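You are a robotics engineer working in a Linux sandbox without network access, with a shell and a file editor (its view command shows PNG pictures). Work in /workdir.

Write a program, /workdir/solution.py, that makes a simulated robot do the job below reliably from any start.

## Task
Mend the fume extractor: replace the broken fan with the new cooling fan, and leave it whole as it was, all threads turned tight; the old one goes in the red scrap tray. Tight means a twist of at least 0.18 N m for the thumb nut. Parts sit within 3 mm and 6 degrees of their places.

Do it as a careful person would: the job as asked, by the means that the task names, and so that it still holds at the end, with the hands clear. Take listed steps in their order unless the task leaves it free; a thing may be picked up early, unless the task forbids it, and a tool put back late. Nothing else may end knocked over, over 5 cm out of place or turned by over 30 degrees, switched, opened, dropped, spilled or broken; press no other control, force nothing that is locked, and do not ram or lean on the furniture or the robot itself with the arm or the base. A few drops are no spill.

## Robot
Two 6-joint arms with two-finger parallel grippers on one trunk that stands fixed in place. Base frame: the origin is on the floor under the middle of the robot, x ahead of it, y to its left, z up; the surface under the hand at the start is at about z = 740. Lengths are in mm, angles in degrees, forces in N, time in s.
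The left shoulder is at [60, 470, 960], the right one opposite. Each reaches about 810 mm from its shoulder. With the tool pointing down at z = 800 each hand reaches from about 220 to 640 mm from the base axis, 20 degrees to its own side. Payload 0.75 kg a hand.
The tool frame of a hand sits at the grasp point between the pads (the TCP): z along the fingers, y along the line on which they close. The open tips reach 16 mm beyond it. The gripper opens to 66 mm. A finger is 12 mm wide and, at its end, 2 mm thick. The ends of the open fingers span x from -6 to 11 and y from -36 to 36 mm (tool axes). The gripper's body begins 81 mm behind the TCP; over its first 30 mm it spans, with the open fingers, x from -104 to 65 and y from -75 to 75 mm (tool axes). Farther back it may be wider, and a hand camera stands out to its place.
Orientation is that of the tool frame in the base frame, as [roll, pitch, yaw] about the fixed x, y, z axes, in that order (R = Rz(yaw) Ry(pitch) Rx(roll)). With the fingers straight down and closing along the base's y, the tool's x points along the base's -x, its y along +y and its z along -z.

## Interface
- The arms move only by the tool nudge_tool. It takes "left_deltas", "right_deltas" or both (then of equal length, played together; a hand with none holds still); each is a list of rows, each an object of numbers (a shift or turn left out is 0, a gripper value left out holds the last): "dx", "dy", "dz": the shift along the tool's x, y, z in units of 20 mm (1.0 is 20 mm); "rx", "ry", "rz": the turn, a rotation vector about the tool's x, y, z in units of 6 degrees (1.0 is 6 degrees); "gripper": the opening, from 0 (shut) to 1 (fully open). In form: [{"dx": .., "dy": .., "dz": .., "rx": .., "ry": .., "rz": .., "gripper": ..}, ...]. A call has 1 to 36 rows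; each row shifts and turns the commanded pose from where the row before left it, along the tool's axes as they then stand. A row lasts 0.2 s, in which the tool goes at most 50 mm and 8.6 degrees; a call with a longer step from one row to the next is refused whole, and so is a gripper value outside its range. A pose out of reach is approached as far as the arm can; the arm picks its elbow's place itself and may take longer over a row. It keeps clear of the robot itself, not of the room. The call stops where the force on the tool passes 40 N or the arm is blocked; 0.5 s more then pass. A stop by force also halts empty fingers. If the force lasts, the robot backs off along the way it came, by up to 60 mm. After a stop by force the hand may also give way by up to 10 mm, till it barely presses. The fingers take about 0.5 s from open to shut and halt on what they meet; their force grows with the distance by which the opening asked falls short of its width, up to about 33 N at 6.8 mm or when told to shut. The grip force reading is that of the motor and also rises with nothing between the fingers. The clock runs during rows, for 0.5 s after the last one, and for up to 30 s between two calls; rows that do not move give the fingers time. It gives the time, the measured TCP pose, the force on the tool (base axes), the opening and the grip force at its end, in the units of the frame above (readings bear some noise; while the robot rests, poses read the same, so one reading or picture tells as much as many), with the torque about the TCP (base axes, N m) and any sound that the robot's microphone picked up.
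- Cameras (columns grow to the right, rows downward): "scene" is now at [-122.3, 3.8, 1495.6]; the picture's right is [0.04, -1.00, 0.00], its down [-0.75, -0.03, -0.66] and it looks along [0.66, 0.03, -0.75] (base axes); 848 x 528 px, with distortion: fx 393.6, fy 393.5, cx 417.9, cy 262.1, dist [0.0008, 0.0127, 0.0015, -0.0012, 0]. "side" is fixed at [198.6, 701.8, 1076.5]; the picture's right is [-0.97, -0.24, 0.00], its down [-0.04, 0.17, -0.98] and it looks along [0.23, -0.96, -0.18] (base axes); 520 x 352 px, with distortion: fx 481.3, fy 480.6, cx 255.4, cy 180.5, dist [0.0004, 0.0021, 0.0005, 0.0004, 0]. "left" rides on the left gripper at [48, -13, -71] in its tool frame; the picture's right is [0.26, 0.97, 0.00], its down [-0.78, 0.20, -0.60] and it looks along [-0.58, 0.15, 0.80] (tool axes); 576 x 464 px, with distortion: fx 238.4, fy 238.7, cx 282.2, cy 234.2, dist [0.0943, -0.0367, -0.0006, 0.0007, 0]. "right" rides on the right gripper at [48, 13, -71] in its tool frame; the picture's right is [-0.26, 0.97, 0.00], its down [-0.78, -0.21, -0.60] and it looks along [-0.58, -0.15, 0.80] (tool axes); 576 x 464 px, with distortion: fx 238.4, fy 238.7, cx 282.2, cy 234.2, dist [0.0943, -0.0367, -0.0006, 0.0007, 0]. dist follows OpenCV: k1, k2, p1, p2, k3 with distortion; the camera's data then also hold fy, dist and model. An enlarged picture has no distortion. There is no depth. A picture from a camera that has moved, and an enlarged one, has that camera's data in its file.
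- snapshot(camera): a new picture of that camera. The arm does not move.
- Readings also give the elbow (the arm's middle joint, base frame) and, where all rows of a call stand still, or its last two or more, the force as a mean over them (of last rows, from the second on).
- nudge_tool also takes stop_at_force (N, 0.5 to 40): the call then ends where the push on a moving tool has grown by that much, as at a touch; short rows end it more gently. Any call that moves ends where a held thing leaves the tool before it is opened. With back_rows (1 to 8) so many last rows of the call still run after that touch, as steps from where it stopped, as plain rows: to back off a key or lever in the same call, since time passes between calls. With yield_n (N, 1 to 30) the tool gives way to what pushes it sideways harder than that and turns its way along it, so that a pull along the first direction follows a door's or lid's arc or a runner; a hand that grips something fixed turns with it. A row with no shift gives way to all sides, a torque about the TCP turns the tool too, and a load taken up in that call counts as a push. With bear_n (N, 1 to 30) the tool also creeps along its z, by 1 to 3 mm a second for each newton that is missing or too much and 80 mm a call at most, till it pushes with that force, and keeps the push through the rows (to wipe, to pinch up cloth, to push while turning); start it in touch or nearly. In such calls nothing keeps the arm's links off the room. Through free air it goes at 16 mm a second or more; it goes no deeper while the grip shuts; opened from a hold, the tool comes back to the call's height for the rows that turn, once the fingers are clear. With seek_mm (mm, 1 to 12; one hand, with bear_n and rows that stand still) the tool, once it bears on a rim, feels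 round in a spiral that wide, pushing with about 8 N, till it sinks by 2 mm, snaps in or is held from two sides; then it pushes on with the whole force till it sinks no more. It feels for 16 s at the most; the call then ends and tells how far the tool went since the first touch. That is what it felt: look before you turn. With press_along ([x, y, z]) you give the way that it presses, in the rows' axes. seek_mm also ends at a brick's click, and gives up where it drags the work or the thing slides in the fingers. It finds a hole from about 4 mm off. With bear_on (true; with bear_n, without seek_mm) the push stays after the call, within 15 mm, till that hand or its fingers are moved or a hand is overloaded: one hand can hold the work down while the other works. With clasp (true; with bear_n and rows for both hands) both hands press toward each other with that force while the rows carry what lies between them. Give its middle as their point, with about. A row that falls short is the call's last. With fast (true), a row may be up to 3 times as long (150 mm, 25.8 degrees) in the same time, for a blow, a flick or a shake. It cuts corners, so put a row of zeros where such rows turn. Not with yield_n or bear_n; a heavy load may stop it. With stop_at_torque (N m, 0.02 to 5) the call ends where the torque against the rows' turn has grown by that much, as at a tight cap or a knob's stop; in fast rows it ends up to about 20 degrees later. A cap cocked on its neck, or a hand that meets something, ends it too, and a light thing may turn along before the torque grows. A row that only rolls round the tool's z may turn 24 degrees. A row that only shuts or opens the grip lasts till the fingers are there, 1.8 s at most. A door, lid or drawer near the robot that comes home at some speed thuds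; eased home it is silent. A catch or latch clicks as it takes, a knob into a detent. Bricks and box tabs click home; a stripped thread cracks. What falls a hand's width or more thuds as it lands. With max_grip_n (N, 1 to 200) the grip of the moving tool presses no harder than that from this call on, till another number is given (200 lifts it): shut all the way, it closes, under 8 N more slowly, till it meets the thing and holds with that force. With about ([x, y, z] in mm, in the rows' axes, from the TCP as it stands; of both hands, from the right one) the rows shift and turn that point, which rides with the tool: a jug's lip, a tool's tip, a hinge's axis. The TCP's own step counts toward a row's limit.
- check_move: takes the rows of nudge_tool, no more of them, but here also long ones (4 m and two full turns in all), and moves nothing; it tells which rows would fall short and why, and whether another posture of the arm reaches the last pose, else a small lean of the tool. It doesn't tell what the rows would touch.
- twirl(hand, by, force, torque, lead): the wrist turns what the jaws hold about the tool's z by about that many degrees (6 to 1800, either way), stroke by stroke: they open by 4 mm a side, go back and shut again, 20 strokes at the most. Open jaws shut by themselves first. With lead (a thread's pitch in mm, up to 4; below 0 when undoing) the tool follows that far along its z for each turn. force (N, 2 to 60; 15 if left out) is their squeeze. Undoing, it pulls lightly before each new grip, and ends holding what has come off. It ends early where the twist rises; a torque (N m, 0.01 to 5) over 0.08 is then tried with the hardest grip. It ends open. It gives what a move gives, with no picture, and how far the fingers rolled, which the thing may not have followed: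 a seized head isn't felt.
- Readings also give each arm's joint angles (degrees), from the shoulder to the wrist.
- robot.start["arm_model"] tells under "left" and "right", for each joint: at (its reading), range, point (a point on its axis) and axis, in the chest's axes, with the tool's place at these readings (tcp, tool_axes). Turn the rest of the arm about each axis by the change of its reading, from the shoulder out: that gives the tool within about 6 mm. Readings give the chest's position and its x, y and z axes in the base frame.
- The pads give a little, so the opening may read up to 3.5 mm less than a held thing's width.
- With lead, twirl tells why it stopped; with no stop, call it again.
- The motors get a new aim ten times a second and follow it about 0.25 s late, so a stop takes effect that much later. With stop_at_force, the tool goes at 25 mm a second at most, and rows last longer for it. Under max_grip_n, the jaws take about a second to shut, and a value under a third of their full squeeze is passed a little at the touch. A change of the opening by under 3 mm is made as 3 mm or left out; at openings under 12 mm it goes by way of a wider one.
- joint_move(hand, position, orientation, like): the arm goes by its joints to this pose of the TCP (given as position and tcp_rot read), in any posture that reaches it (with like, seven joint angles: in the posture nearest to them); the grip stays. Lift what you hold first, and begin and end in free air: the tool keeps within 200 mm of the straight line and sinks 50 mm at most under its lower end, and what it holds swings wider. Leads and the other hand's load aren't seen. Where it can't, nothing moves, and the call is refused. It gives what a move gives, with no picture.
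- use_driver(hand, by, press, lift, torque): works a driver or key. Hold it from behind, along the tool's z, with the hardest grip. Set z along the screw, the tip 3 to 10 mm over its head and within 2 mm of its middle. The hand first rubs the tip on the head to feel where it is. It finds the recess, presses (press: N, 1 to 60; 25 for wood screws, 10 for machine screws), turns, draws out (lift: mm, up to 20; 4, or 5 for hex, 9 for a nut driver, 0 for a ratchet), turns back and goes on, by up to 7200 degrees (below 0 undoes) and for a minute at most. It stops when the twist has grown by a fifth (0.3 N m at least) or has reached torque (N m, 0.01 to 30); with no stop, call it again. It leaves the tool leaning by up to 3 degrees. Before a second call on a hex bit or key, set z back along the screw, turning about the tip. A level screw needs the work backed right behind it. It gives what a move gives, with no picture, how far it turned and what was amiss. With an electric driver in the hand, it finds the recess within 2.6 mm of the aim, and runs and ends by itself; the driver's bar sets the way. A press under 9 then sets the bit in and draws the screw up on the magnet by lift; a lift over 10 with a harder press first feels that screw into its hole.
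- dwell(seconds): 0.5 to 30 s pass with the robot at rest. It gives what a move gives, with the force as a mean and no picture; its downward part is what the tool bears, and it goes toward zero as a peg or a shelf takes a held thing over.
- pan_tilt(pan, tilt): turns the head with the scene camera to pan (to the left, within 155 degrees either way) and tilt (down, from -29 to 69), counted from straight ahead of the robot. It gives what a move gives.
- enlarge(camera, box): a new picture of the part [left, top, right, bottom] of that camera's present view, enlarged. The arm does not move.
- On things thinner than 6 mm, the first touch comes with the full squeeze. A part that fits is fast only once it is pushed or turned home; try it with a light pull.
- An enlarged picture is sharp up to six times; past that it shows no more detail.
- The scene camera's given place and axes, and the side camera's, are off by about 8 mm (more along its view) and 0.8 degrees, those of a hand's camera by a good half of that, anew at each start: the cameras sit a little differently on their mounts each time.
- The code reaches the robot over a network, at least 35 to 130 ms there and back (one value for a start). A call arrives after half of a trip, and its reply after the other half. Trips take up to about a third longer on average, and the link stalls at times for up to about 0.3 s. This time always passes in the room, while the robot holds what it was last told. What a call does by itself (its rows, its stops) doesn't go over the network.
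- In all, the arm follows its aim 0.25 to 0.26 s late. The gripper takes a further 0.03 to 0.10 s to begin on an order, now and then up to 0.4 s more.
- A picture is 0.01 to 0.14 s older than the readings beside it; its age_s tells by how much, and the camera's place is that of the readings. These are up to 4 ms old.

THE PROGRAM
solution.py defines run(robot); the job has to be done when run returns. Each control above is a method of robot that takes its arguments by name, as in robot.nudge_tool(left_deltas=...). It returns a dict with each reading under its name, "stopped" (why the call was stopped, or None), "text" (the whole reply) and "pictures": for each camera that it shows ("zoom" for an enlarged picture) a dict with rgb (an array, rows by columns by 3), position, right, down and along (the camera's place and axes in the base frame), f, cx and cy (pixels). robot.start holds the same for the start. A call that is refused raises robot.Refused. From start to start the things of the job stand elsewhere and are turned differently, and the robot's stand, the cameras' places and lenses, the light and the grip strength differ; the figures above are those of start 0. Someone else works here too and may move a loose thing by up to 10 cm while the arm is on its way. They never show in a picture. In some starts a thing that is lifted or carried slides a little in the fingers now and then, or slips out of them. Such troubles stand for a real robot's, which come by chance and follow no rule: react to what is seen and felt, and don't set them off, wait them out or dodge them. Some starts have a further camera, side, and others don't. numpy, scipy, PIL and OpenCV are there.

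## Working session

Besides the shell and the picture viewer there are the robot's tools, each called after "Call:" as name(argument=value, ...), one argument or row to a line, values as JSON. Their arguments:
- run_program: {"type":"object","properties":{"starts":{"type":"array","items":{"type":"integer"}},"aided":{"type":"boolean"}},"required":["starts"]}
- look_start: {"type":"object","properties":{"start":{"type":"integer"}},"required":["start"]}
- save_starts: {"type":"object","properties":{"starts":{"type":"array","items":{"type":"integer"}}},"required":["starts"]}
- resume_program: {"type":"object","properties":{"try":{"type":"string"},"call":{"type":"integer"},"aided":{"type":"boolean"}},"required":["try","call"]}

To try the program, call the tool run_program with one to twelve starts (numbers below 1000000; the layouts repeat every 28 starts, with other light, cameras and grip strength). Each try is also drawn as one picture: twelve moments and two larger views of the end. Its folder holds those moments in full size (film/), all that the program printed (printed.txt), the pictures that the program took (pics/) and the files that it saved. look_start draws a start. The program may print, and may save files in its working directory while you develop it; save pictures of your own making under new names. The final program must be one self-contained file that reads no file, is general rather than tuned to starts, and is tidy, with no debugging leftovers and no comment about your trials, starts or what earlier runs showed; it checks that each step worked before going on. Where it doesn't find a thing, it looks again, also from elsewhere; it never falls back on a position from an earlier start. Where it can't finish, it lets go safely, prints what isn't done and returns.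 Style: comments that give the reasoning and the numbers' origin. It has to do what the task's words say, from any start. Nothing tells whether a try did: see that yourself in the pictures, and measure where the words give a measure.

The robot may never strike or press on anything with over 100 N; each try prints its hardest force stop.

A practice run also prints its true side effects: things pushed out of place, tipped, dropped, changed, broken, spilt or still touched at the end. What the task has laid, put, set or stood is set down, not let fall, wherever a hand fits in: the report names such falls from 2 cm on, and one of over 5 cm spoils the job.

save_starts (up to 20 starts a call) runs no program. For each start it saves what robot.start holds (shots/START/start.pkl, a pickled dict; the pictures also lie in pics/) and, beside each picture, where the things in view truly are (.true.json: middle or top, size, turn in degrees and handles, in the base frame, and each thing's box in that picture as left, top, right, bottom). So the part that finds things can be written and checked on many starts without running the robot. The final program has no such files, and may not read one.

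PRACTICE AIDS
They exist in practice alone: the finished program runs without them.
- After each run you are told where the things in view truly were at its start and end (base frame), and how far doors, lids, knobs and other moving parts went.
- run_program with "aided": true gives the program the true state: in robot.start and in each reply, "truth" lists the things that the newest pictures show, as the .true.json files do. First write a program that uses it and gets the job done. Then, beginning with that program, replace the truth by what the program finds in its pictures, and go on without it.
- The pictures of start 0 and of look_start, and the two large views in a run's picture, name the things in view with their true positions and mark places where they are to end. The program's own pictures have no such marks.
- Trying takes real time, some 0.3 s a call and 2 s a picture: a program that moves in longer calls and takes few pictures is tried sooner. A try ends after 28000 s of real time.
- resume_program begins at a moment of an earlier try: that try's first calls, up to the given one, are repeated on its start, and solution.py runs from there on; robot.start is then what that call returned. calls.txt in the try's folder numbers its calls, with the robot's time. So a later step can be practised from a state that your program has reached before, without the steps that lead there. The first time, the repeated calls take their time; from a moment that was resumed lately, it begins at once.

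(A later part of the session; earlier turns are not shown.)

```bash
cd /workdir/dev; sed -n 288,412p p8_job.py
```

```text
        for _ in range(5):
            goal = self.plan.working_pose()
            if goal is None:
                self.set_down(*self.pick(fan, self.plan.free_spots(fan, (bench.tray.pose()[:3, 3] + fan.pose()[:3, 3]) / 2)))
            elif near(bench.base.pose(), goal, 10, 8):
                return
            else:
                self.slide(goal)
        raise Trouble("the extractor could not be brought within reach")

    def slide_home(self):
        for _ in range(4):
            self.survey(self.bench.base)
            if near(self.bench.base.pose(), self.home, 22, 12):  # 50 mm and 30 degrees would be out of place
                return
            self.slide(self.home)
        raise Trouble("the extractor did not slide back")

    # -- the nuts

    def nut_hand(self, side):
        tool = self.bench.base.pose() @ nut_seat(side) @ NUT_GRIP
        return max(self.bench.hands, key=lambda hand: hand.slack(tool))

    def stroke_start(self, hand, nut, angle):
        """The tool on the nut, rolled back by half of the coming stroke."""
        tool = levelled(nut.pose(), nut.pose()[2, 3]) @ NUT_GRIP
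        return upright(nut.pose()[:3, 3], hand.bearing(tool) + angle / 2) @ NUT_GRIP

    def nut_lift(self, hand, side, turned=True):
        """Look how many mm the nut stands above the grille.

        The camera tells the way to the nut far better than its distance. So the line of sight is cut
        with the nut's known height before it is turned, which tells where its stud is, and later with that stud."""
        bench, base, nut = self.bench, self.bench.base, self.bench.nuts[side]
        base.doubt = np.maximum(base.doubt, [1, 1, 0, 0, 0, 1.5])  # a stroke may have shifted it
        view, before, seat = bench.look(hand, base), nut.local[:3, 3], nut_seat(side)[:3, 3]
        bench.measure(view, nut, [1.5, 1.5, 3, 0.5, 0.5, 0])
        eye = (inv(base.pose()) @ view.pose)[:3, 3] - NUT_H * UP
        ray = (nut.local[:3, 3] - eye) / (nut.local[2, 3] - eye[2])  # per mm of height
        height = eye[2] + (before - eye)[:2] @ ray[:2] / (ray[:2] @ ray[:2]) if turned else before[2]
        lift = np.clip(height - seat[2], 0, THREAD)
        nut.local = shift(*(eye + ray * (seat[2] + lift - eye[2])))
        if norm((nut.local[:3, 3] - seat)[:2]) > 5:
            bench.drop(nut)
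            raise Trouble("the nut is not seen on its stud")
        return lift

    def reach_nut(self, hand, side, angle):
        nut = self.bench.nuts[side]
        self.travel(hand, shift(z=45) @ self.stroke_start(hand, nut, angle), self.plan.opening(nut))
        self.bench.look(hand, self.bench.base)
        hand.place(shift(z=18) @ self.stroke_start(hand, nut, angle), within=2, height=3, tries=2)
        return self.nut_lift(hand, side, turned=False)

    def comes_off(self, hand, side):
        """Pull at the gripped nut, too lightly to lift the extractor; let go of it if it doesn't follow."""
        bench, nut, seated = self.bench, self.bench.nuts[side], hand.pose()
        on_stud = nut.local
        nut.put(hand, NUT_GRIP)
        try:
            hand.move(shift(z=8) @ seated, step=3, force=TOUCHING)
            bench.look(hand, bench.base)
            if (inv(bench.base.pose() @ nut_seat(side)) @ nut.pose())[2, 3] > 10:
                return True
        except Trouble as trouble:
            print(f"Taking hold of the nut anew, since {trouble}.")
        nut.put(bench.base, on_stud)
        hand.move(seated, step=3, force=TOUCHING)
        hand.play([hand.rest(), self.plan.opening(nut)])
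        return False

    def unscrew(self, side):
        bench, nut, hand = self.bench, self.bench.nuts[side], self.nut_hand(side)
        if nut.host is not bench.base:
            return
        lift, spare = self.reach_nut(hand, side, -STROKE), 4
        for _ in range(20):
            hand.place(self.stroke_start(hand, nut, -STROKE), tries=2)
            aim = hand.rest()
            # A free nut rises no farther. Four strokes after it seemed nearly free it surely is.
            spare -= lift > THREAD - 1.6
            if spare > 0:
                hand.play([aim, 0, hand.rolled(aim, -STROKE), self.plan.opening(nut), aim], max_grip_n=FIRM if lift < 0.5 else GENTLE)
                lift = self.nut_lift(hand, side)
                continue
            hand.play([aim, 0, hand.rolled(aim, -STROKE)], max_grip_n=GENTLE)
            if self.comes_off(hand, side):
                self.lift(hand, 10)
                return self.put_aside(hand)
            lift, spare = self.reach_nut(hand, side, -STROKE), 3
        raise Trouble("the nut does not come undone")

    def start_nut(self, side):
        """Set a loose nut on its stud."""
        bench, nut, base = self.bench, self.bench.nuts[side], self.bench.base
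        hand, pose = self.pick(nut, Stop(nut.turns(base.pose() @ nut_seat(side)), base), lean=0)
        seat = inv(base.pose()) @ pose
        self.travel(hand, pose @ shift(z=70) @ inv(nut.local))
        bench.look(hand, base)  # from up here the camera sees the extractor's outline, not just the slots
        hand.move(base.pose() @ seat @ shift(z=26) @ inv(nut.local), step=12)
        bench.look(hand, base)
        self.land(hand, seat, STUD_TOP - DECK_Z - STACK_H, lambda: bench.look(hand, base))
        hand.move(base.pose() @ seat @ shift(z=THREAD - 3) @ inv(nut.local), step=2.5, force=TOUCHING)
        self.release(hand, nut, base)
        nut.local = nut_seat(side, THREAD)

    def screw_on(self, side):
        nut, quick = self.bench.nuts[side], 0
        if nut.host is not self.bench.base:
            self.start_nut(side)
            quick = 5  # of the 7 strokes that it takes; a quick one on a seated nut would drag the extractor round
        hand = self.nut_hand(side)
        self.reach_nut(hand, side, STROKE)
        for stroke in range(quick + 12):
            if stroke < quick:
                quick, tight = 0 if self.spin_on(hand, nut) else quick, False
            else:
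                tight = self.tighten(hand, nut)
            lift = self.nut_lift(hand, side)
            if tight and lift < 3.5:  # the camera is good to about 2 mm in height
                nut.local = nut_seat(side)
                return hand.move(shift(z=30) @ hand.pose(), step=10)
        raise Trouble("the nut does not come tight")
```

```bash
cd /workdir/dev; cat p5_hand.py
```

```text
# ----------------------------------------------------------------------------------------------
# One arm: where it truly is, and how it gets somewhere
# ----------------------------------------------------------------------------------------------

DOWN = turn("y", 180)  # the tool pointing down, its camera on the -x side
ROW_KEYS = ("dx", "dy", "dz", "rx", "ry", "rz")
ARM, WRIST = 605.0, 199.7  # from the shoulder to the wrist when stretched, and from there to the TCP
# Degrees by which each joint stays behind its command, measured by moving to and fro at 500 mm
# of reach: SAG whichever way it moved, DRAG in the way it moved.
SAG = np.array([0.0, -1.25, -0.37, 0.0, 0.0, 0.0])
DRAG = np.array([0.11, 0.93, 0.48, 0.17, 0.24, 0.12])
STIFFNESS = np.array([200.0, 200.0, 200.0, 40.0, 40.0, 10.0])  # N m per radian


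class Trouble(Exception):
    """A step did not go as planned."""


class Link:
    """The robot with its latest readings."""

    def __init__(self, robot):
        self.robot, self.state = robot, robot.start

    def call(self, name, **arguments):
        try:
            reply = getattr(self.robot, name)(**arguments)
        except self.robot.Refused as refusal:
            raise Trouble(f"{name} was refused: {refusal}") from None
        if "left_position" in reply:
            self.state = reply
        return reply

    def picture(self, camera, box=None):
        if box is None:
            return View(self.call("snapshot", camera=camera)["pictures"][camera])
        return View(self.call("enlarge", camera=camera, box=[int(round(b)) for b in box])["pictures"]["zoom"])


class Hand:
    def __init__(self, link, name):
        self.link, self.name, self.side = link, name, 1 if name == "left" else -1
        start = link.state
        chest = frame(np.array(start["chest axes"], float).T, start["chest position"])
        self.chain = Chain(start["arm_model"][name], chest)
        self.aim = self.chain.home.copy()  # the commanded pose, as joint angles
        self.mount = shift(48, -13 * self.side, -71) @ turn("xyz", [-36.64, 0, 90 - 14.84 * self.side])
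        # The true pose is that of the readings with six joint offsets (radians) and a shift (mm).
        self.error = np.zeros(9)
        self.doubt = np.diag(np.r_[np.radians([0.6, 0.6, 0.8, 2, 2, 3]), 15, 15, 6] ** 2)
        self.fixed_at = self.angles()
        self.sag, self.drag = np.zeros(6), np.ones(6)  # how this arm differs from SAG and DRAG
        self.heading = np.zeros(6)  # which way each joint is being pulled
        self.camera = View(start["pictures"][name])

    def read(self, what):
        return self.link.state[f"{self.name}_{what}"]

    def angles(self):
        return np.array(self.read("joint angles"), float)[self.chain.used]

    def fine_angles(self):
        """The joint angles that go with the pose reading, which is the finer one in position."""
        q = self.chain.solve(self.reading(), self.angles())
        return self.angles() if q is None else q

    def gap(self):
        return float(self.read("finger_gap"))

    def reading(self):
        return shift(*self.read("position")) @ turn("xyz", self.read("tcp_rot"))

    def pose_at(self, q):
        """Where the tool truly is at these joint readings."""
        return shift(*self.error[6:]) @ self.chain.pose(q + np.degrees(self.error[:6]))

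    def angles_at(self, goal, q):
        """The joint readings near q at which it is truly at the goal, or None."""
        offsets = np.degrees(self.error[:6])
        q = self.chain.solve(shift(*-self.error[6:]) @ goal, q + offsets)
        return None if q is None else q - offsets

    def pose(self):
        """Where the tool truly is now."""
        q = self.angles()
        return self.pose_at(q) @ inv(self.chain.pose(q)) @ self.reading()

    def wrist(self, goals):
        """The way from the shoulder to the wrist, for one pose of the tool or many."""
        return goals[..., :3, 3] - WRIST * goals[..., :3, 2] - self.error[6:] - self.chain.points[1]

    def bearing(self, goals):
        wrist = self.wrist(goals)
        return np.degrees(np.arctan2(wrist[..., 1], wrist[..., 0]))

    def posture(self, goals):
        """About how far the wrist is bent down and its last joint is turned from the middle.

        Upper arm and forearm are nearly of one length, which tells the forearm's way."""
        wrist = self.wrist(goals)
        across, stretch = unit(np.cross(UP, wrist)), np.minimum(np.linalg.norm(wrist, axis=-1, keepdims=True) / ARM, 1)
        forearm = stretch * unit(wrist) + np.sqrt(1 - stretch ** 2) * np.cross(across, unit(wrist))
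        hinge = np.cross(forearm, goals[..., :3, 2])
        bend = np.arctan2(np.sum(hinge * across, -1), np.sum(forearm * goals[..., :3, 2], -1))
        roll = np.arctan2(-np.sum(hinge * goals[..., :3, 0], -1), np.sum(hinge * goals[..., :3, 1], -1))
        return np.degrees(bend), np.degrees(roll)

    def slack(self, goals):
        """By how many mm the wrist stays within the stretched arm's length."""
        return ARM - np.linalg.norm(self.wrist(goals), axis=-1)

    def drawn_in(self, goal, slack):
        """The goal, moved level toward the shoulder as far as it takes to have that slack."""
        wrist = self.wrist(goal)
        beyond = norm(wrist[:2]) - np.sqrt((ARM - slack) ** 2 - wrist[2] ** 2)
        return shift(*-max(beyond, 0) * unit(wrist[:2])) @ goal

    def solve(self, goal):
        """The joint readings for a goal, with the elbow up and the wrist bent down."""
        guess = [-self.side * self.bearing(goal), 15, 75, 0, 90, np.clip(self.side * self.posture(goal)[1], -170, 170)]
        q = self.angles_at(goal, np.array(guess)) if self.slack(goal) > 3 else None
        if q is None or np.any((q < self.chain.range[:, 0] + 1) | (q > self.chain.range[:, 1] - 1)):
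            raise Trouble(f"the {self.name} hand can't reach {np.round(goal[:3, 3])}")
        return q

    def rows(self, start, end):
        """The rows from one command to the next, each with the command that it ends at."""
        rolls = np.allclose(start[:5], end[:5], atol=1e-9)
        most = 23.5 if rolls else 8.0  # a row may turn by 8.6 degrees, or roll by 24, and go 50 mm
        for count in itertools.count(max(1, int(np.ceil(np.abs(end - start).max() / most)))):
            aims = np.linspace(start, end, count + 1)
            poses = [self.chain.pose(q) for q in aims]
            steps = np.array([twist(inv(before) @ after) for before, after in zip(poses, poses[1:])])
            steps[:, 3:] = np.degrees(steps[:, 3:])
            if all(norm(step[:3]) < 45 and norm(step[3:]) < most + 0.1 for step in steps):
                rows = [dict(zip(ROW_KEYS, (step / [20, 20, 20, 6, 6, 6]).tolist())) for step in steps]
                return [({"rz": row["rz"]} if rolls else row, aim) for row, aim in zip(rows, aims[1:])]

    def play(self, path, opening=None, **options):
        """Command joint angles one after the other; a lone number in the path is a gap for the fingers.

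        opening: a gap that they take on the way. Tells whether an asked-for stop on torque came."""
        plan, aim, self.heading = [], self.aim, np.zeros(6)
        for end in path:
            plan += [({"gripper": min(end / 66, 1.0)}, aim)] if np.isscalar(end) else self.rows(aim, end)
            aim = plan[-1][1]
        if opening is not None:
            plan[0][0]["gripper"] = opening / 66
        for first in range(0, len(plan), 36):
            rows, aims = zip(*plan[first:first + 36])
            stopped = self.link.call("nudge_tool", **{f"{self.name}_deltas": list(rows)}, **options)["stopped"]
            self.aim = aims[-1]
            if stopped:
                self.rebase()
                if "torque" in stopped and "stop_at_torque" in options:
                    return True
                raise Trouble(f"the {self.name} hand was stopped: {stopped}")
        return False

    def line(self, start, end, step, level):
        """Joint angles along a straight line, in steps that fit a row.

        A leaning tool that turns round by its last joint would tip its load. With `level` the lean
        turns round with it, and the arm draws in where that takes more reach."""
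        A, B = self.pose_at(start), self.pose_at(end)
        poses = [self.pose_at(q) for q in np.linspace(start, end, 5)]
        turned = sum(angle_of(inv(a) @ b) for a, b in zip(poses, poses[1:]))
        count = max(1, int(np.ceil(max(norm(B[:3, 3] - A[:3, 3]) / step, turned / 7.0))))
        path = []
        for share in np.arange(1, count + 1) / count:
            q, mean = start + share * (end - start), A + share * (B - A)
            goal = frame(self.pose_at(q)[:3, :3], mean[:3, 3])
            if level:
                up = goal[:3, :3] @ unit(mean[2, :3])
                goal[:3, :3] = Rotation.from_rotvec(unit(np.cross(up, UP)) * np.arccos(min(up[2], 1))).as_matrix() @ goal[:3, :3]
                goal = self.drawn_in(goal, min(self.slack(A), self.slack(B), 20))
            straight = self.angles_at(goal, q)
            path.append(q if straight is None else straight)
        return path

    def friction(self, q):
        """A joint comes to rest short of its command: by a sag, plus a drag in the way it moved."""
        _, points, _ = self.chain.joints(q)
        load = norm((points[4] - points[1])[:2]) / 500  # the shoulder's grows with the arm's lever
        return SAG * [1, load, 1, 1, 1, 1] + self.sag, DRAG * [1, load, 1, 1, 1, 1] * self.drag

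    def rest(self):
        """The command that holds the arm where it is, with no joint pulling."""
        q = self.fine_angles()
        return q + self.friction(q)[0]

    def pushing(self, q, force):
        """What to add to the command so that the tool pushes with this force (N, base axes)."""
        T, points, axes = self.chain.joints(q)
        return np.degrees(np.cross(axes, T[:3, 3] - points) @ force / 1000 / STIFFNESS)

    def rebase(self):
        """Rows only add to the last command, so set that to a known pose."""
        self.aim = self.rest()
        pose = self.chain.pose(self.aim)
        self.link.call("joint_move", hand=self.name, position=pose[:3, 3].tolist(),
                       orientation=Rotation.from_matrix(pose[:3, :3]).as_euler("xyz", degrees=True).tolist(),
                       like=[float(a) for a in self.read("joint angles")])

    def move(self, *goals, opening=None, step=30.0, force=None, level=False):
        """Go along straight lines, each joint commanded ahead by what its friction holds back.

        force: what the tool is to push with. Without one it touches nothing, so a miss tells of friction."""
        path, aims = [self.fine_angles()], []
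        for goal in goals:
            first = len(path) - 1
            path += self.line(path[-1], self.solve(goal), step, level)
            for k in range(first + 1, len(path)):
                sag, drag = self.friction(path[k])
                heading = np.clip((path[k] - path[max(first, k - 8)]) / 0.08, -1, 1)
                aims.append(path[k] + sag + heading * drag + (0 if force is None else self.pushing(path[k], force)))
        self.play(aims + aims[-1:], opening)
        self.heading = np.trunc(heading)
        if force is None:
            short = np.clip(path[-1] - self.fine_angles(), -DRAG, DRAG)
            self.sag += 0.2 * short
            self.drag = np.clip(self.drag + 0.1 * heading * short / DRAG, 0.5, 1.6)

    def miss(self, goal):
        return self.pose()[:3, 3] - goal[:3, 3]

    def creep(self, change):
        """Turn the joints by small angles. One that goes on as before keeps its lag, so friction doesn't matter."""
        q, way = self.fine_angles(), np.sign(change) * (np.abs(change) > 0.02)
        sag, drag = self.friction(q)
        heading = np.where(way == 0, self.heading, way)
        self.play([np.where(way == 0, self.aim, np.where(way == self.heading, self.aim, q + sag + 0.7 * way * drag) + change)] * 2)
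        self.heading = heading

    def trim(self, pose, goal, sink=0.0):
        """Bring a pose that rides with the tool to the goal, sideways and in yaw, and `sink` mm down.

        The wrist does the former, since its short lever gives the finest steps, and the shoulder the latter."""
        _, points, axes = self.chain.joints(self.fine_angles())
        slopes = np.vstack([np.radians(np.cross(axes, pose[:3, 3] - self.error[6:] - points)).T, axes[:, 2]])
        change = np.array([0, -sink / slopes[2, 1], 0, 0, 0, 0])
        miss = np.r_[pose[:3, 3] - goal[:3, 3], np.degrees(twist(pose @ inv(goal))[5])] + slopes @ change
        change[3:] = np.linalg.solve(slopes[[0, 1, 3], 3:], -miss[[0, 1, 3]])
        self.creep(change)

    def place(self, goal, step=8.0, within=0.8, height=1.5, tries=4):
        """Move, and correct till the tool is so near sideways and in height."""
        for _ in range(tries):
            miss = self.miss(goal)
            if abs(miss[2]) > height or norm(miss[:2]) > 2.5 or angle_of(inv(goal) @ self.pose()) > 2:
                self.move(goal, step=step)
            elif norm(miss[:2]) > within:
                self.trim(self.pose(), goal)

    def seek(self):
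        """Press the load straight down and feel round in a small spiral till it sinks."""
        self.link.call("nudge_tool", **{f"{self.name}_deltas": [{"dz": 0.0}] * 4}, bear_n=6, seek_mm=3,
                       press_along=(-self.reading()[2, :3]).tolist())
        self.rebase()

    def rolled(self, aim, angle):
        """The command that rolls the tool about its z; a positive angle tightens a thread."""
        return aim - [0, 0, 0, 0, 0, self.side * angle]

    def view(self, box=None):
        view = self.link.picture(self.name, box)
        view.pose = self.pose() @ self.mount
        view.hiders = [(make_jaws(self.gap()), inv(self.mount))]
        return view

    def close_view(self, points):
        """An enlarged picture that holds these points."""
        self.camera.pose = self.pose() @ self.mount
        return self.view(self.camera.box(points, 14))

    def find_fingers(self):
        """Learn how the camera sits on its mount from where it sees the open fingers."""
        view, fingers = self.view([150, 110, 430, 300]), make_fingers(self.gap())
        view.pose, view.hiders = self.mount, []
        fits = [fit_shape(view, fingers, slide_shape(view, fingers, shift(z=depth), 13)[0], [5, 5, 5, 0.4, 0.4, 0.4],
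                          (4, 3, 2, 1, 0.6, 0.5), np.eye(4)) for depth in range(-9, 10, 3)]
        fit = max(fits, key=lambda fit: fit.share)
        if fit.share < 0.8:  # one finger alone gives up to two thirds
            raise Trouble(f"the {self.name} hand's camera does not show its fingers well")
        self.mount = inv(fit.pose) @ self.mount

    def fix(self, view, expected, doubt, fit):
        """A thing was expected here, within `doubt` (three mm, three degrees), and seen at fit.pose.

        Shares the difference between the arm's error and the thing (a Kalman step); gives its new pose."""
        q = self.angles()
        moved = min(1.0, 0.15 + np.abs(q - self.fixed_at).max() / 25)
        # The joints' play and sag change with the posture; the wrist's play is about 1.3 degrees.
        self.doubt += np.diag(np.r_[np.radians([0.25, 0.25, 0.3, 0.7, 0.7, 0.5]), 1, 1, 1] ** 2) * moved ** 2
        _, points, axes = self.chain.joints(q + np.degrees(self.error[:6]))
        back = expected[:3, :3].T
        slopes = np.zeros((6, 9))
        slopes[:3, :6] = back @ np.cross(axes, expected[:3, 3] - self.error[6:] - points).T
        slopes[3:, :6] = back @ axes.T
        slopes[:3, 6:] = back
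        loose = np.diag(np.r_[doubt[:3], np.radians(doubt[3:])] ** 2)
        weight = fit.information @ np.linalg.inv(np.eye(6) + loose @ fit.information)
        self.doubt = np.linalg.inv(np.linalg.inv(self.doubt) + slopes.T @ weight @ slopes)
        seen, before, step = inv(view.pose) @ fit.pose, self.error.copy(), np.zeros(9)
        for _ in range(4):
            miss = twist(inv(expected) @ self.pose() @ self.mount @ seen) - slopes @ step
            step = -self.doubt @ slopes.T @ weight @ miss
            self.error = before + step
        self.fixed_at, view.pose = q, self.pose() @ self.mount
        return expected @ untwist(loose @ weight @ twist(inv(expected) @ view.pose @ seen))
```

```bash
cd /workdir/dev; cat p6_bench.py
```

```text
# ----------------------------------------------------------------------------------------------
# What stands where
# ----------------------------------------------------------------------------------------------

# Colours as bounds on three logarithms, each against the grey board in the same picture:
# brightness, red over green, and green over blue.
BLUES = ((-9, -9, -9), (0.3, -0.06, -0.1))
REDS = ((-9, 0.5, -0.3), (9, 9, 0.3))
ORANGES = ((-9, 0.35, 0.25), (9, 9, 9))
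YELLOWS = ((-9, 0.0, 0.28), (9, 0.35, 9))
BLACKS = ((-9, -0.12, -0.1), (-0.4, 0.12, 0.1))
GREYS = ((-0.8, -0.15, -0.15), (0.2, 0.15, 0.15))  # the bare board, shadows included
GOOD_FIT = 0.55  # the share of edges that match is over 0.7 for a true fit, and under 0.45 by chance


class Thing:
    """A rigid thing. It lies loose, sits on another one, or is held: `local` is its pose on its host."""

    def __init__(self, name, shape, colour, period, plain=None, tumbled=None, level=DECK_Z):
        self.name, self.own, self.plain, self.tumbled, self.colour = name, shape, plain or shape, tumbled, colour
        self.seat = shift(z=level)  # where the cover, or a layer of it, belongs on the extractor
        self.period = period  # it looks the same when turned by so many degrees (0: by any)
        self.half, self.height = shape.tops[:, :2].max(0), shape.tops[:, 2].max()
        self.host, self.local, self.parts = None, None, []
        self.doubt = np.zeros(6)  # how far (three mm, three degrees) it may be from there
        self.missed = 0  # how many times in a row it wasn't seen there
        self.fallen = False  # since it slipped out of a hand, it may lie anyhow and on anything
        self.tip = 0  # about how it then lies: face up, on its side (90) or face down (180)
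        self.fumbled = 0  # how many times a hand failed to move it since

    def pose(self):
        return self.local if self.host is None else self.host.pose() @ self.local

    def put(self, host, local):
        if isinstance(self.host, Thing):
            self.host.parts.remove(self)
        if isinstance(host, Thing):
            host.parts.append(self)
        self.host, self.local = host, local

    def root(self):
        return self.host.root() if isinstance(self.host, Thing) else self

    def shape(self, plain=False, without=None):
        """With all that sits on it. The plain one has no repeating edges that a rough fit could mix up."""
        shape = self.fallen and self.tumbled or (self.plain if plain else self.own)
        for part in self.parts:
            if part is not without:
                shape = shape.joined(part.shape(plain), part.local)
        return shape

    def middle(self):
        return apply(self.pose(), self.height / 2 * UP)

    def top(self):
        """The height of its highest point."""
        tops = self.shape().tops
        return apply(self.pose(), np.vstack([tops, tops * [1, 1, 0]]))[:, 2].max()

    def tipped(self, angle):
        """Its pose on level ground when tipped by so much about y, with its middle over the origin."""
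        middle = np.abs(turn("y", angle)[2, [0, 2]]) @ [self.half[0], self.height / 2]
        return shift(z=middle) @ turn("y", angle) @ shift(z=-self.height / 2)

    def turns(self, pose):
        """All the poses that look like this one."""
        return np.array([pose @ turn("z", a) for a in range(0, 360, self.period or 30)])


def find_board(view):
    """The board is the 640 x 300 mm patch that isn't green, with green mat around it."""
    cell = 6.0
    x, y = np.meshgrid(np.arange(100, 1000, cell), np.arange(-700, 700, cell))
    points = np.stack([x, y, np.full(x.shape, BOARD_Z)], -1)
    green = np.clip(view.tones(points) @ [-5, 10, -5] - 1, 0, 1) * view.inside(view.project(points))
    u, v = np.meshgrid(*[np.arange(-66, 67) * cell] * 2)
    found = []
    for yaw in range(-180, 0, 3):
        out = (np.abs(apply(turn("z", -yaw), np.stack([u, v, 0 * u], -1))[..., :2]) - BOARD_HALF).max(-1)
        band, edge, inner = (out > 3) & (out < 21), (out < -3) & (out > -21), out < -3
        pattern = band / band.sum() - edge / edge.sum() - inner / inner.sum()
        scores = cv2.filter2D(green, -1, pattern, borderType=cv2.BORDER_CONSTANT)
        found.append((scores.max(), yaw, points.reshape(-1, 3)[np.argmax(scores)].tolist()))
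    _, yaw, middle = max(found)
    return fit_shape(view, BOARD, upright(middle, yaw), [25, 25, 15, 1.5, 1.5, 4], (20, 10, 5, 3))


class Bench:
    """The robot's hands and cameras, and what they have shown of the things."""

    def __init__(self, robot):
        self.link = Link(robot)
        self.left, self.right = self.hands = Hand(self.link, "left"), Hand(self.link, "right")
        self.base = Thing("extractor", BASE, BLUES, 180)
        self.stack = Thing("cover", STACK, BLUES, 180, PLAIN_STACK)
        self.layers = [Thing("grille", make_grille(), BLUES, 180, make_grille(False), level=DECK_Z + 37),
                       Thing("filter", make_filter(), BLACKS, 180, level=DECK_Z + 24),
                       Thing("shroud", make_shroud(), ORANGES, 180)]  # these count only while the cover is apart
        self.nuts = {side: Thing("thumb nut", NUT, YELLOWS, 0, tumbled=TUMBLED_NUT) for side in SIDES}
        self.new_fan = Thing("new fan", WHITE_FAN, BLACKS, 90, tumbled=TUMBLED_FAN)
        self.old_fan = Thing("broken fan", ANY_FAN, BLACKS, 90, tumbled=TUMBLED_FAN)
        self.kept_fan = Thing("sound fan", WHITE_FAN, BLACKS, 90)
        self.tray = Thing("scrap tray", TRAY, REDS, 180)
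        self.things = [self.base, self.tray, self.stack, self.new_fan, self.old_fan, self.kept_fan,
                       *self.nuts.values(), *self.layers]
        self.stack.put(self.base, self.stack.seat)
        for side, nut in self.nuts.items():
            nut.put(self.base, nut_seat(side))
        self.board = None  # its pose
        self.overview = None  # the scene camera's whole picture, with its corrected pose
        self.clutter = np.zeros((0, 3))  # points where something lies that isn't known yet

    def roots(self, without=()):
        """The things whose place is known and that don't sit on another one."""
        return [t for t in self.things if t.local is not None and t.root() is t and t not in without]

    def load(self, hand):
        return next((thing for thing in self.things if thing.host is hand), None)

    def has_loose_load(self, hand):
        """The fingers grip only the lowest of the cover's layers; the others slide off at a tilt of 20 degrees."""
        load = self.load(hand)
        return load is self.stack or load in self.layers and bool(load.parts)

    def cover(self):
        """Its pieces from the top down. With all layers back on the studs it is one piece again."""
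        if all(layer.root() is self.base for layer in self.layers):
            for layer in self.layers:
                layer.put(None, None)
            self.stack.put(self.base, self.stack.seat)
        if self.stack.local is not None:
            return [self.stack]
        return self.layers[1:] if self.layers[0].host is self.layers[1] else self.layers

    def is_another(self, thing, pose):
        """Whether a nut or fan seen here would be one of its like whose place is known."""
        middle = apply(pose, thing.height / 2 * UP)
        return any(norm(t.middle() - middle) < 0.9 * thing.height for t in self.things
                   if t is not thing and t.period == thing.period != 180 and t.local is not None)

    def other(self, hand):
        return self.right if hand is self.left else self.left

    def inset(self, points):
        """How far inside the board's outline the points lie."""
        return (BOARD_HALF - np.abs(apply(inv(self.board), points)[..., :2])).min(-1)

    def board_points(self, margin, cell):
        x, y = np.meshgrid(*(np.arange(-half - margin, half + margin + 1, cell) for half in BOARD_HALF))
        return apply(self.board, np.stack([x, y, 0 * x], -1))

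    def masked(self, view, own_hiders, *subjects):
        """Let the view know of all that may hide the subjects."""
        view.hiders = own_hiders + [(t.shape().grown(2), inv(view.pose) @ t.pose()) for t in self.roots(subjects)]
        return view

    def lay(self, thing, pose, doubt):
        """Note where a loose thing lies. It lies flat on the board, unless it hangs over the edge."""
        flat = self.inset(pose[:3, 3]) > min(30, thing.half.min() + 5) and not thing.fallen
        thing.put(None, levelled(pose, BOARD_Z) if flat else pose)
        thing.doubt = np.array([doubt, doubt, 0, 0, 0, doubt] if flat else [doubt, doubt, 3, 6, 6, doubt], float)

    # -- the scene camera

    def level_scene(self):
        """The board is level and of known height, which corrects the scene camera's given pose."""
        for pan, tilt in ((0, 48), (-15, 55), (15, 40)):
            self.link.call("pan_tilt", pan=pan, tilt=tilt)
            self.overview = self.link.picture("scene")
            fit = find_board(self.overview)
            if fit.share > GOOD_FIT:
                self.board = fit.pose
                fit = fit_shape(self.scene_view(self.board_points(30, 20)), BOARD, fit.pose, [25, 25, 15, 1.5, 1.5, 4], (5, 3, 2))
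                self.board = levelled(fit.pose, BOARD_Z)
                self.overview.pose = self.board @ inv(fit.pose) @ self.overview.pose
                return
        raise Trouble("the parts board was not found")

    def scene_view(self, points):
        """An enlarged picture that holds these points."""
        view = self.link.picture("scene", self.overview.box(points, 4))
        view.pose = self.overview.pose
        return view

    def against_board(self, view, points):
        """Brightness, red over green and green over blue at the points, against the board's grey."""
        spots = self.board_points(-15, 15).reshape(-1, 3)
        spots = spots[view.shows(spots)]
        grey = np.median(view.tones(spots), 0) if len(spots) else np.zeros(3)
        return (view.tones(points) - grey) @ np.transpose([LIGHT, (1, -1, 0), (0, 1, -1)])

    def coloured(self, view, points, bounds):
        colours = self.against_board(view, points)
        return np.all((colours > bounds[0]) & (colours < bounds[1]), -1)

    def is_white(self, view, pose):
        """A sound fan's hub is white, lighter than the board; the burnt-out one's is brown."""
        return np.median(self.against_board(view, apply(pose, [(5 * x, 5 * y, 18.25) for x, y in SQUARE]))[:, 0]) > -0.15

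    def patches(self, view, thing):
        """The middles of up to six patches of the thing's colour on and around the board, the likeliest first."""
        cell = 4.0
        points = self.board_points(100, cell) + 0.7 * thing.shape().tops[:, 2].max() * UP
        mask = self.coloured(view, points, thing.colour) & view.shows(points.reshape(-1, 3)).reshape(points.shape[:2])
        # The heat is high at a patch of the thing's size with little of that colour around it.
        steps = np.arange(-2.4, 2.4, cell / thing.half.max())
        radius = np.hypot(*np.meshgrid(steps, steps))
        disc, ring = radius < 1.2, np.abs(radius - 2) < 0.3
        heat = cv2.filter2D(mask.astype(np.float32), -1, disc / disc.sum() - 1.5 * ring / ring.sum())
        middles = []
        while len(middles) < 6 and heat.max() > 0.05:
            middles.append(points.reshape(-1, 3)[np.argmax(heat)])
            heat[np.linalg.norm(points - middles[-1], axis=-1) < 1.5 * thing.half.max()] = 0
        return middles

    def search(self, view, thing):
        """The best fit of the thing, lying face up, at the patches of its colour."""
        plain, full, fits = thing.shape(True), thing.shape(), [Fit(None)]
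        for middle in self.patches(view, thing):
            if max(fit.share for fit in fits) > 0.8:
                break
            if thing.local is not None and norm(middle - thing.middle()) > 120 + thing.half.max():  # it may be moved by 100 mm
                continue
            tries = [slide_shape(view, plain, upright((*middle[:2], BOARD_Z), yaw), 0.4 * thing.half.max() + 5)
                     for yaw in range(0, thing.period or 1, 10)]
            for guess, _ in sorted(tries, key=lambda found: -found[1])[:3]:
                guess = self.dropped(view, guess)
                fit = sight(view, plain, full, guess, 10, self.freedom(thing, guess), tries=2)
                lies = tilt_of(fit.pose) < 22 and abs(fit.pose[2, 3] - BOARD_Z + 3) < 9 and not self.is_another(thing, fit.pose)
                if lies and (thing.period != 90 or self.is_white(view, fit.pose) == (thing.own is WHITE_FAN)):
                    fits.append(fit)
        return max(fits, key=lambda fit: fit.share)

    def dropped(self, view, pose):
        """The level pose on the board that lies on the same line of sight."""
        middle = view.on_level(view.project(pose[:3, 3]), BOARD_Z)[0]
        return upright(middle, yaw_of(pose))

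    def freedom(self, thing, pose):
        """How far a fit may move a thing that lies about here."""
        flat = self.inset(pose[:3, 3]) > 35
        return [15, 15, *((2, 1, 1) if flat else (5, 8, 8)), 10 if thing.period else 0]

    def loose(self):
        return [t for t in self.things if t.host is None and not t.fallen
                and (t.local is not None or t in (self.base, self.tray, self.new_fan))]

    def survey(self, view, things):
        """Find these loose things anew; gives those that this view doesn't show."""
        own_hiders, missing = list(view.hiders), []
        for thing in things:
            fit = Fit(None) if thing.local is None else sight(
                self.masked(view, own_hiders, thing), thing.shape(True), thing.shape(), thing.local, 12,
                self.freedom(thing, thing.local))
            if fit.share > GOOD_FIT:
                self.lay(thing, fit.pose, 1.5)
            else:
                missing.append(thing)
        for thing in list(missing):
            fit = self.search(self.masked(view, own_hiders, *missing), thing)
            if fit.share > GOOD_FIT:
                turns = thing.turns(fit.pose)
                same = 0 if thing.local is None else np.argmin([angle_of(inv(thing.local) @ T) for T in turns])
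                self.lay(thing, turns[same], 1.5)
                missing.remove(thing)
        return missing

    # -- the hands' cameras

    def find_load(self, view, hand, load):
        """What is held may have slid between the pads, or swung about the line on which they close."""
        swings = [shift(*PAD) @ turn("y", angle) @ shift(*-PAD) @ load.local for angle in (12, -12, 24, -24, 36, -36)]
        slides = [load.local @ shift(z=-down) for down in np.arange(8, load.shape().tops[:, 2].max() - 4, 8)]
        fit = Fit(None)
        for k, guess in enumerate([load.local] + slides + swings):
            if fit.share < 0.65:
                found = sight(view, load.shape(True), load.shape(), hand.pose() @ guess, 6, [3, 3, 3, 4, 4, 4 if load.period else 0])
                fit = found if found.share > fit.share + 0.1 * bool(k) else fit
        load.missed = 0 if fit.share > GOOD_FIT else load.missed + 1
        if load.missed:
            raise Trouble(f"the {load.name} doesn't sit in the hand as it did")
        load.local = inv(hand.pose()) @ fit.pose
        if load is self.stack:
            self.check_layers(hand)

    def check_layers(self, hand):
        """Where the cover has slid down in the fingers, they have kept only the layers that their tips are beside."""
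        base = self.stack.local @ inv(self.stack.seat)  # the frame of the layers' seats, in the hand
        tips = apply(inv(base), TIP * UP)[2]
        kept = [layer for layer in self.layers if layer.seat[2, 3] + layer.height > tips + 1] or self.layers[:1]
        if kept != self.layers:
            self.drop(self.stack)
            host, local = hand, base
            for layer in kept[::-1]:
                layer.put(host, local @ layer.seat)
                layer.fallen, host, local = False, layer, inv(layer.seat)
            raise Trouble("the cover has come apart in the hand")

    def look(self, hand, thing=None, without=None, within=18.0, least=GOOD_FIT):
        """Take a picture, and learn from it how the hand holds its load and how it stands to the thing."""
        view, load = hand.view(), self.load(hand)
        fingers = view.hiders
        if load is not None:
            self.find_load(view, hand, load)
        if thing is not None and thing is not load:
            expected = thing.pose()
            spread = [10, 10, 10, 6, 6, 6 if thing.period else 0] if thing.period or thing.fallen else [10, 10, 5, 1, 1, 0]
            fit = sight(self.masked(view, fingers, thing), thing.shape(True), thing.shape(False, without), expected, within + 10, spread)
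            off = twist(inv(expected) @ fit.pose)
            if fit.share < least or norm(off[:3]) > within or abs(np.degrees(off[5])) > 12:
                thing.missed += 1
                raise Trouble(f"the {thing.name} is not where it was")
            thing.missed = 0
            self.lay(thing, hand.fix(view, expected, thing.doubt, fit), 0.4)
        return view

    def measure(self, view, part, spread, reach=5):
        """Fit one part of the extractor by itself, and note how it sits there."""
        rest = part.host.shape(without=part)
        hiders = view.hiders
        view.hiders = hiders + [(rest.grown(-0.5), inv(view.pose) @ part.host.pose())]
        fit = sight(view, part.shape(True), part.shape(), part.pose(), reach, spread)
        view.hiders = hiders
        part.missed = 0 if fit.share > GOOD_FIT else part.missed + 1
        if part.missed:
            raise Trouble(f"the {part.name} is not where it should be")
        part.local = inv(part.host.pose()) @ fit.pose

    # -- what has fallen

    def fallen(self):
        return [thing for thing in self.things if thing.fallen]

    def drop(self, thing):
        """Note that the thing may now lie anyhow, somewhere about here. The cover's layers are apart then."""
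        pose, pieces = thing.pose(), self.layers if thing is self.stack else [thing, *thing.parts]
        thing.put(None, None)
        for piece in pieces:
            # Sunk into the board till it is seen, it only keeps other things from being laid there.
            piece.put(None, levelled(pose, BOARD_Z - piece.height - 5))
            piece.fallen, piece.tip, piece.missed, piece.fumbled = True, 0, 0, 0

    def see_clutter(self, view):
        """Note where the board should show but doesn't. Strips under 18 mm wide are fringes of known things, or its label."""
        points = self.board_points(-16, 6)
        odd = self.masked(view, []).shows(points.reshape(-1, 3)).reshape(points.shape[:2]) & ~self.coloured(view, points, GREYS)
        self.clutter = points[cv2.morphologyEx(odd.astype(np.uint8), cv2.MORPH_OPEN, np.ones((3, 3)), borderValue=0) > 0]

    def unlike(self, view, thing):
        """Let the view pass over the known things of the same colour."""
        view.hiders = view.hiders + [(t.own.grown(3), inv(view.pose) @ t.pose()) for t in self.things
                                     if t.colour is thing.colour and t.local is not None and not t.fallen]
        return view

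    def recognise(self, view, thing, point):
        """The pose of a fallen thing near the line of sight through this point, or None."""
        plain, full, size = thing.shape(True), thing.shape(), thing.half.max()
        # Coarser steps do for smaller things. A fan's frame, the filter and the grille are alike on both faces.
        step, most = {0: (30, 180), 90: (15, 90), 180: (7.5, 90)}[thing.period]
        ways = [turn("ZYZ", [yaw, tip, spin]) @ shift(z=-thing.height / 2)
                for tip in np.arange(0, most + 1, min(2 * step, 30))
                for yaw in np.arange(0, 360 if tip % 180 else thing.period or 1, step)
                for spin in {0, thing.period / 2 if tip % 180 else 0}]
        seats = []
        if thing in self.layers:  # edge on, any straight line would pass for one; and none stands on its end
            ways = [way for way in ways if unit(view.pose[:3, 3] - point) @ way[:3, 2] > 0.4 and abs(way[2, 0]) < 0.75]
            seats = [self.base.pose() @ thing.seat]

        def guesses():
            yield from seats
            tries = [slide_shape(view, plain, shift(*view.on_level(view.project(point), BOARD_Z + z)[0]) @ way, size + 5)
                     for z in (12, 40, 68, 96, 120) for way in ways]
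            yield from (guess for guess, _ in sorted(tries, key=lambda found: -found[1])[:24])
        best, pose = 0.65, None
        for guess in guesses():
            fit = sight(view, plain, full, guess, 10, [15, 15, 15, 15, 15, 15 if thing.period else 0], tries=2)
            # With so much freedom a few edges always fit, so those out of sight count as missing, up to a large number.
            eye = apply(inv(fit.pose), view.pose[:3, 3])
            edges = np.sum(~full.hides(eye, full.edges_from(eye)[:, :3], -0.35))
            share = min(fit.share, fit.count / (0.6 * len(full.edges) if seats else max(edges, 50)))
            height = apply(fit.pose, thing.height / 2 * UP)[2] - BOARD_Z
            if share > best and -12 < height < 150 and not self.is_another(thing, fit.pose):
                best, pose = share, fit.pose
            if seats and best > 0.85:
                break
        return None if pose is None else self.facing(view, thing, pose)

    def facing(self, view, thing, pose):
        """The pose with the right face on top; None if the view is too nearly edge on to tell."""
        slant = unit(view.pose[:3, 3] - apply(pose, thing.height / 2 * UP)) @ pose[:3, 2]
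        if thing.period == 0 and abs(slant) > 0.7 and self.shows_boss(view, pose, NUT_H * (slant > 0)) == (slant > 0):
            pose = sight(view, thing.tumbled, thing.tumbled, pose @ turned_over(NUT_H), 5, [8, 8, 15, 20, 20, 0]).pose
        if thing is self.new_fan:
            pose = pose if slant > 0 else pose @ turned_over(FAN_H)
            hub, corners = (np.median(view.tones(apply(pose, [(a * x, b * y, z) for x, y in SQUARE])) @ LIGHT)
                            for a, b, z in ((4, 4, 19), (22.5, 14, FAN_H)))
            pose = pose if hub > corners + 0.4 else pose @ turned_over(FAN_H)  # from below, the hub is as dark as the frame
        return pose if abs(slant) > 0.18 else None

    def shows_boss(self, view, pose, z):
        """Along a nut's axis both faces have one outline, but a dark ring round the boss dips by 0.15 or more."""
        angles, radii = np.meshgrid(np.radians(np.arange(0, 360, 15)), np.arange(4.8, 10, 0.25))
        light = view.tones(apply(pose, np.stack([radii * np.cos(angles), radii * np.sin(angles), 0 * radii + z], -1))) @ LIGHT
        beside = np.minimum(np.maximum.accumulate(light), np.maximum.accumulate(light[::-1])[::-1])
        return np.median((beside - light).max(0)) > 0.07

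    def spot(self, hand, place):
        """Look for the fallen things with the hand's camera, first near this place; gives those that it shows."""
        with contextlib.suppress(Trouble):  # the extractor corrects the arm's readings, if it is in sight
            self.look(hand, self.base, least=0.75)
        seen = []
        for thing in self.fallen():
            size, patches = thing.half.max(), self.patches(self.unlike(hand.view(), thing), thing)
            points = sorted(patches, key=lambda patch: norm(patch - place))[:2]
            for point in points + [place] * all(norm(point - place) > size for point in points):
                corners = point + (size + 35) * np.array(list(itertools.product(SIDES, repeat=3)))
                pose = self.recognise(hand.close_view(corners), thing, point)
                if pose is not None:
                    self.note_fallen(thing, pose)
                    seen.append(thing)
                    break
        return seen

    def note_fallen(self, thing, pose):
        """Of the poses that look alike, note the one that `Thing.tipped` would give."""
        thing.tip = 90 * round(np.degrees(np.arccos(np.clip(pose[2, 2], -1, 1))) / 90)
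        downhill = np.degrees(np.arctan2(-pose[2, 1], -pose[2, 0]))
        self.lay(thing, pose @ turn("z", downhill - wrap(downhill, thing.period or 1)), 3)
```

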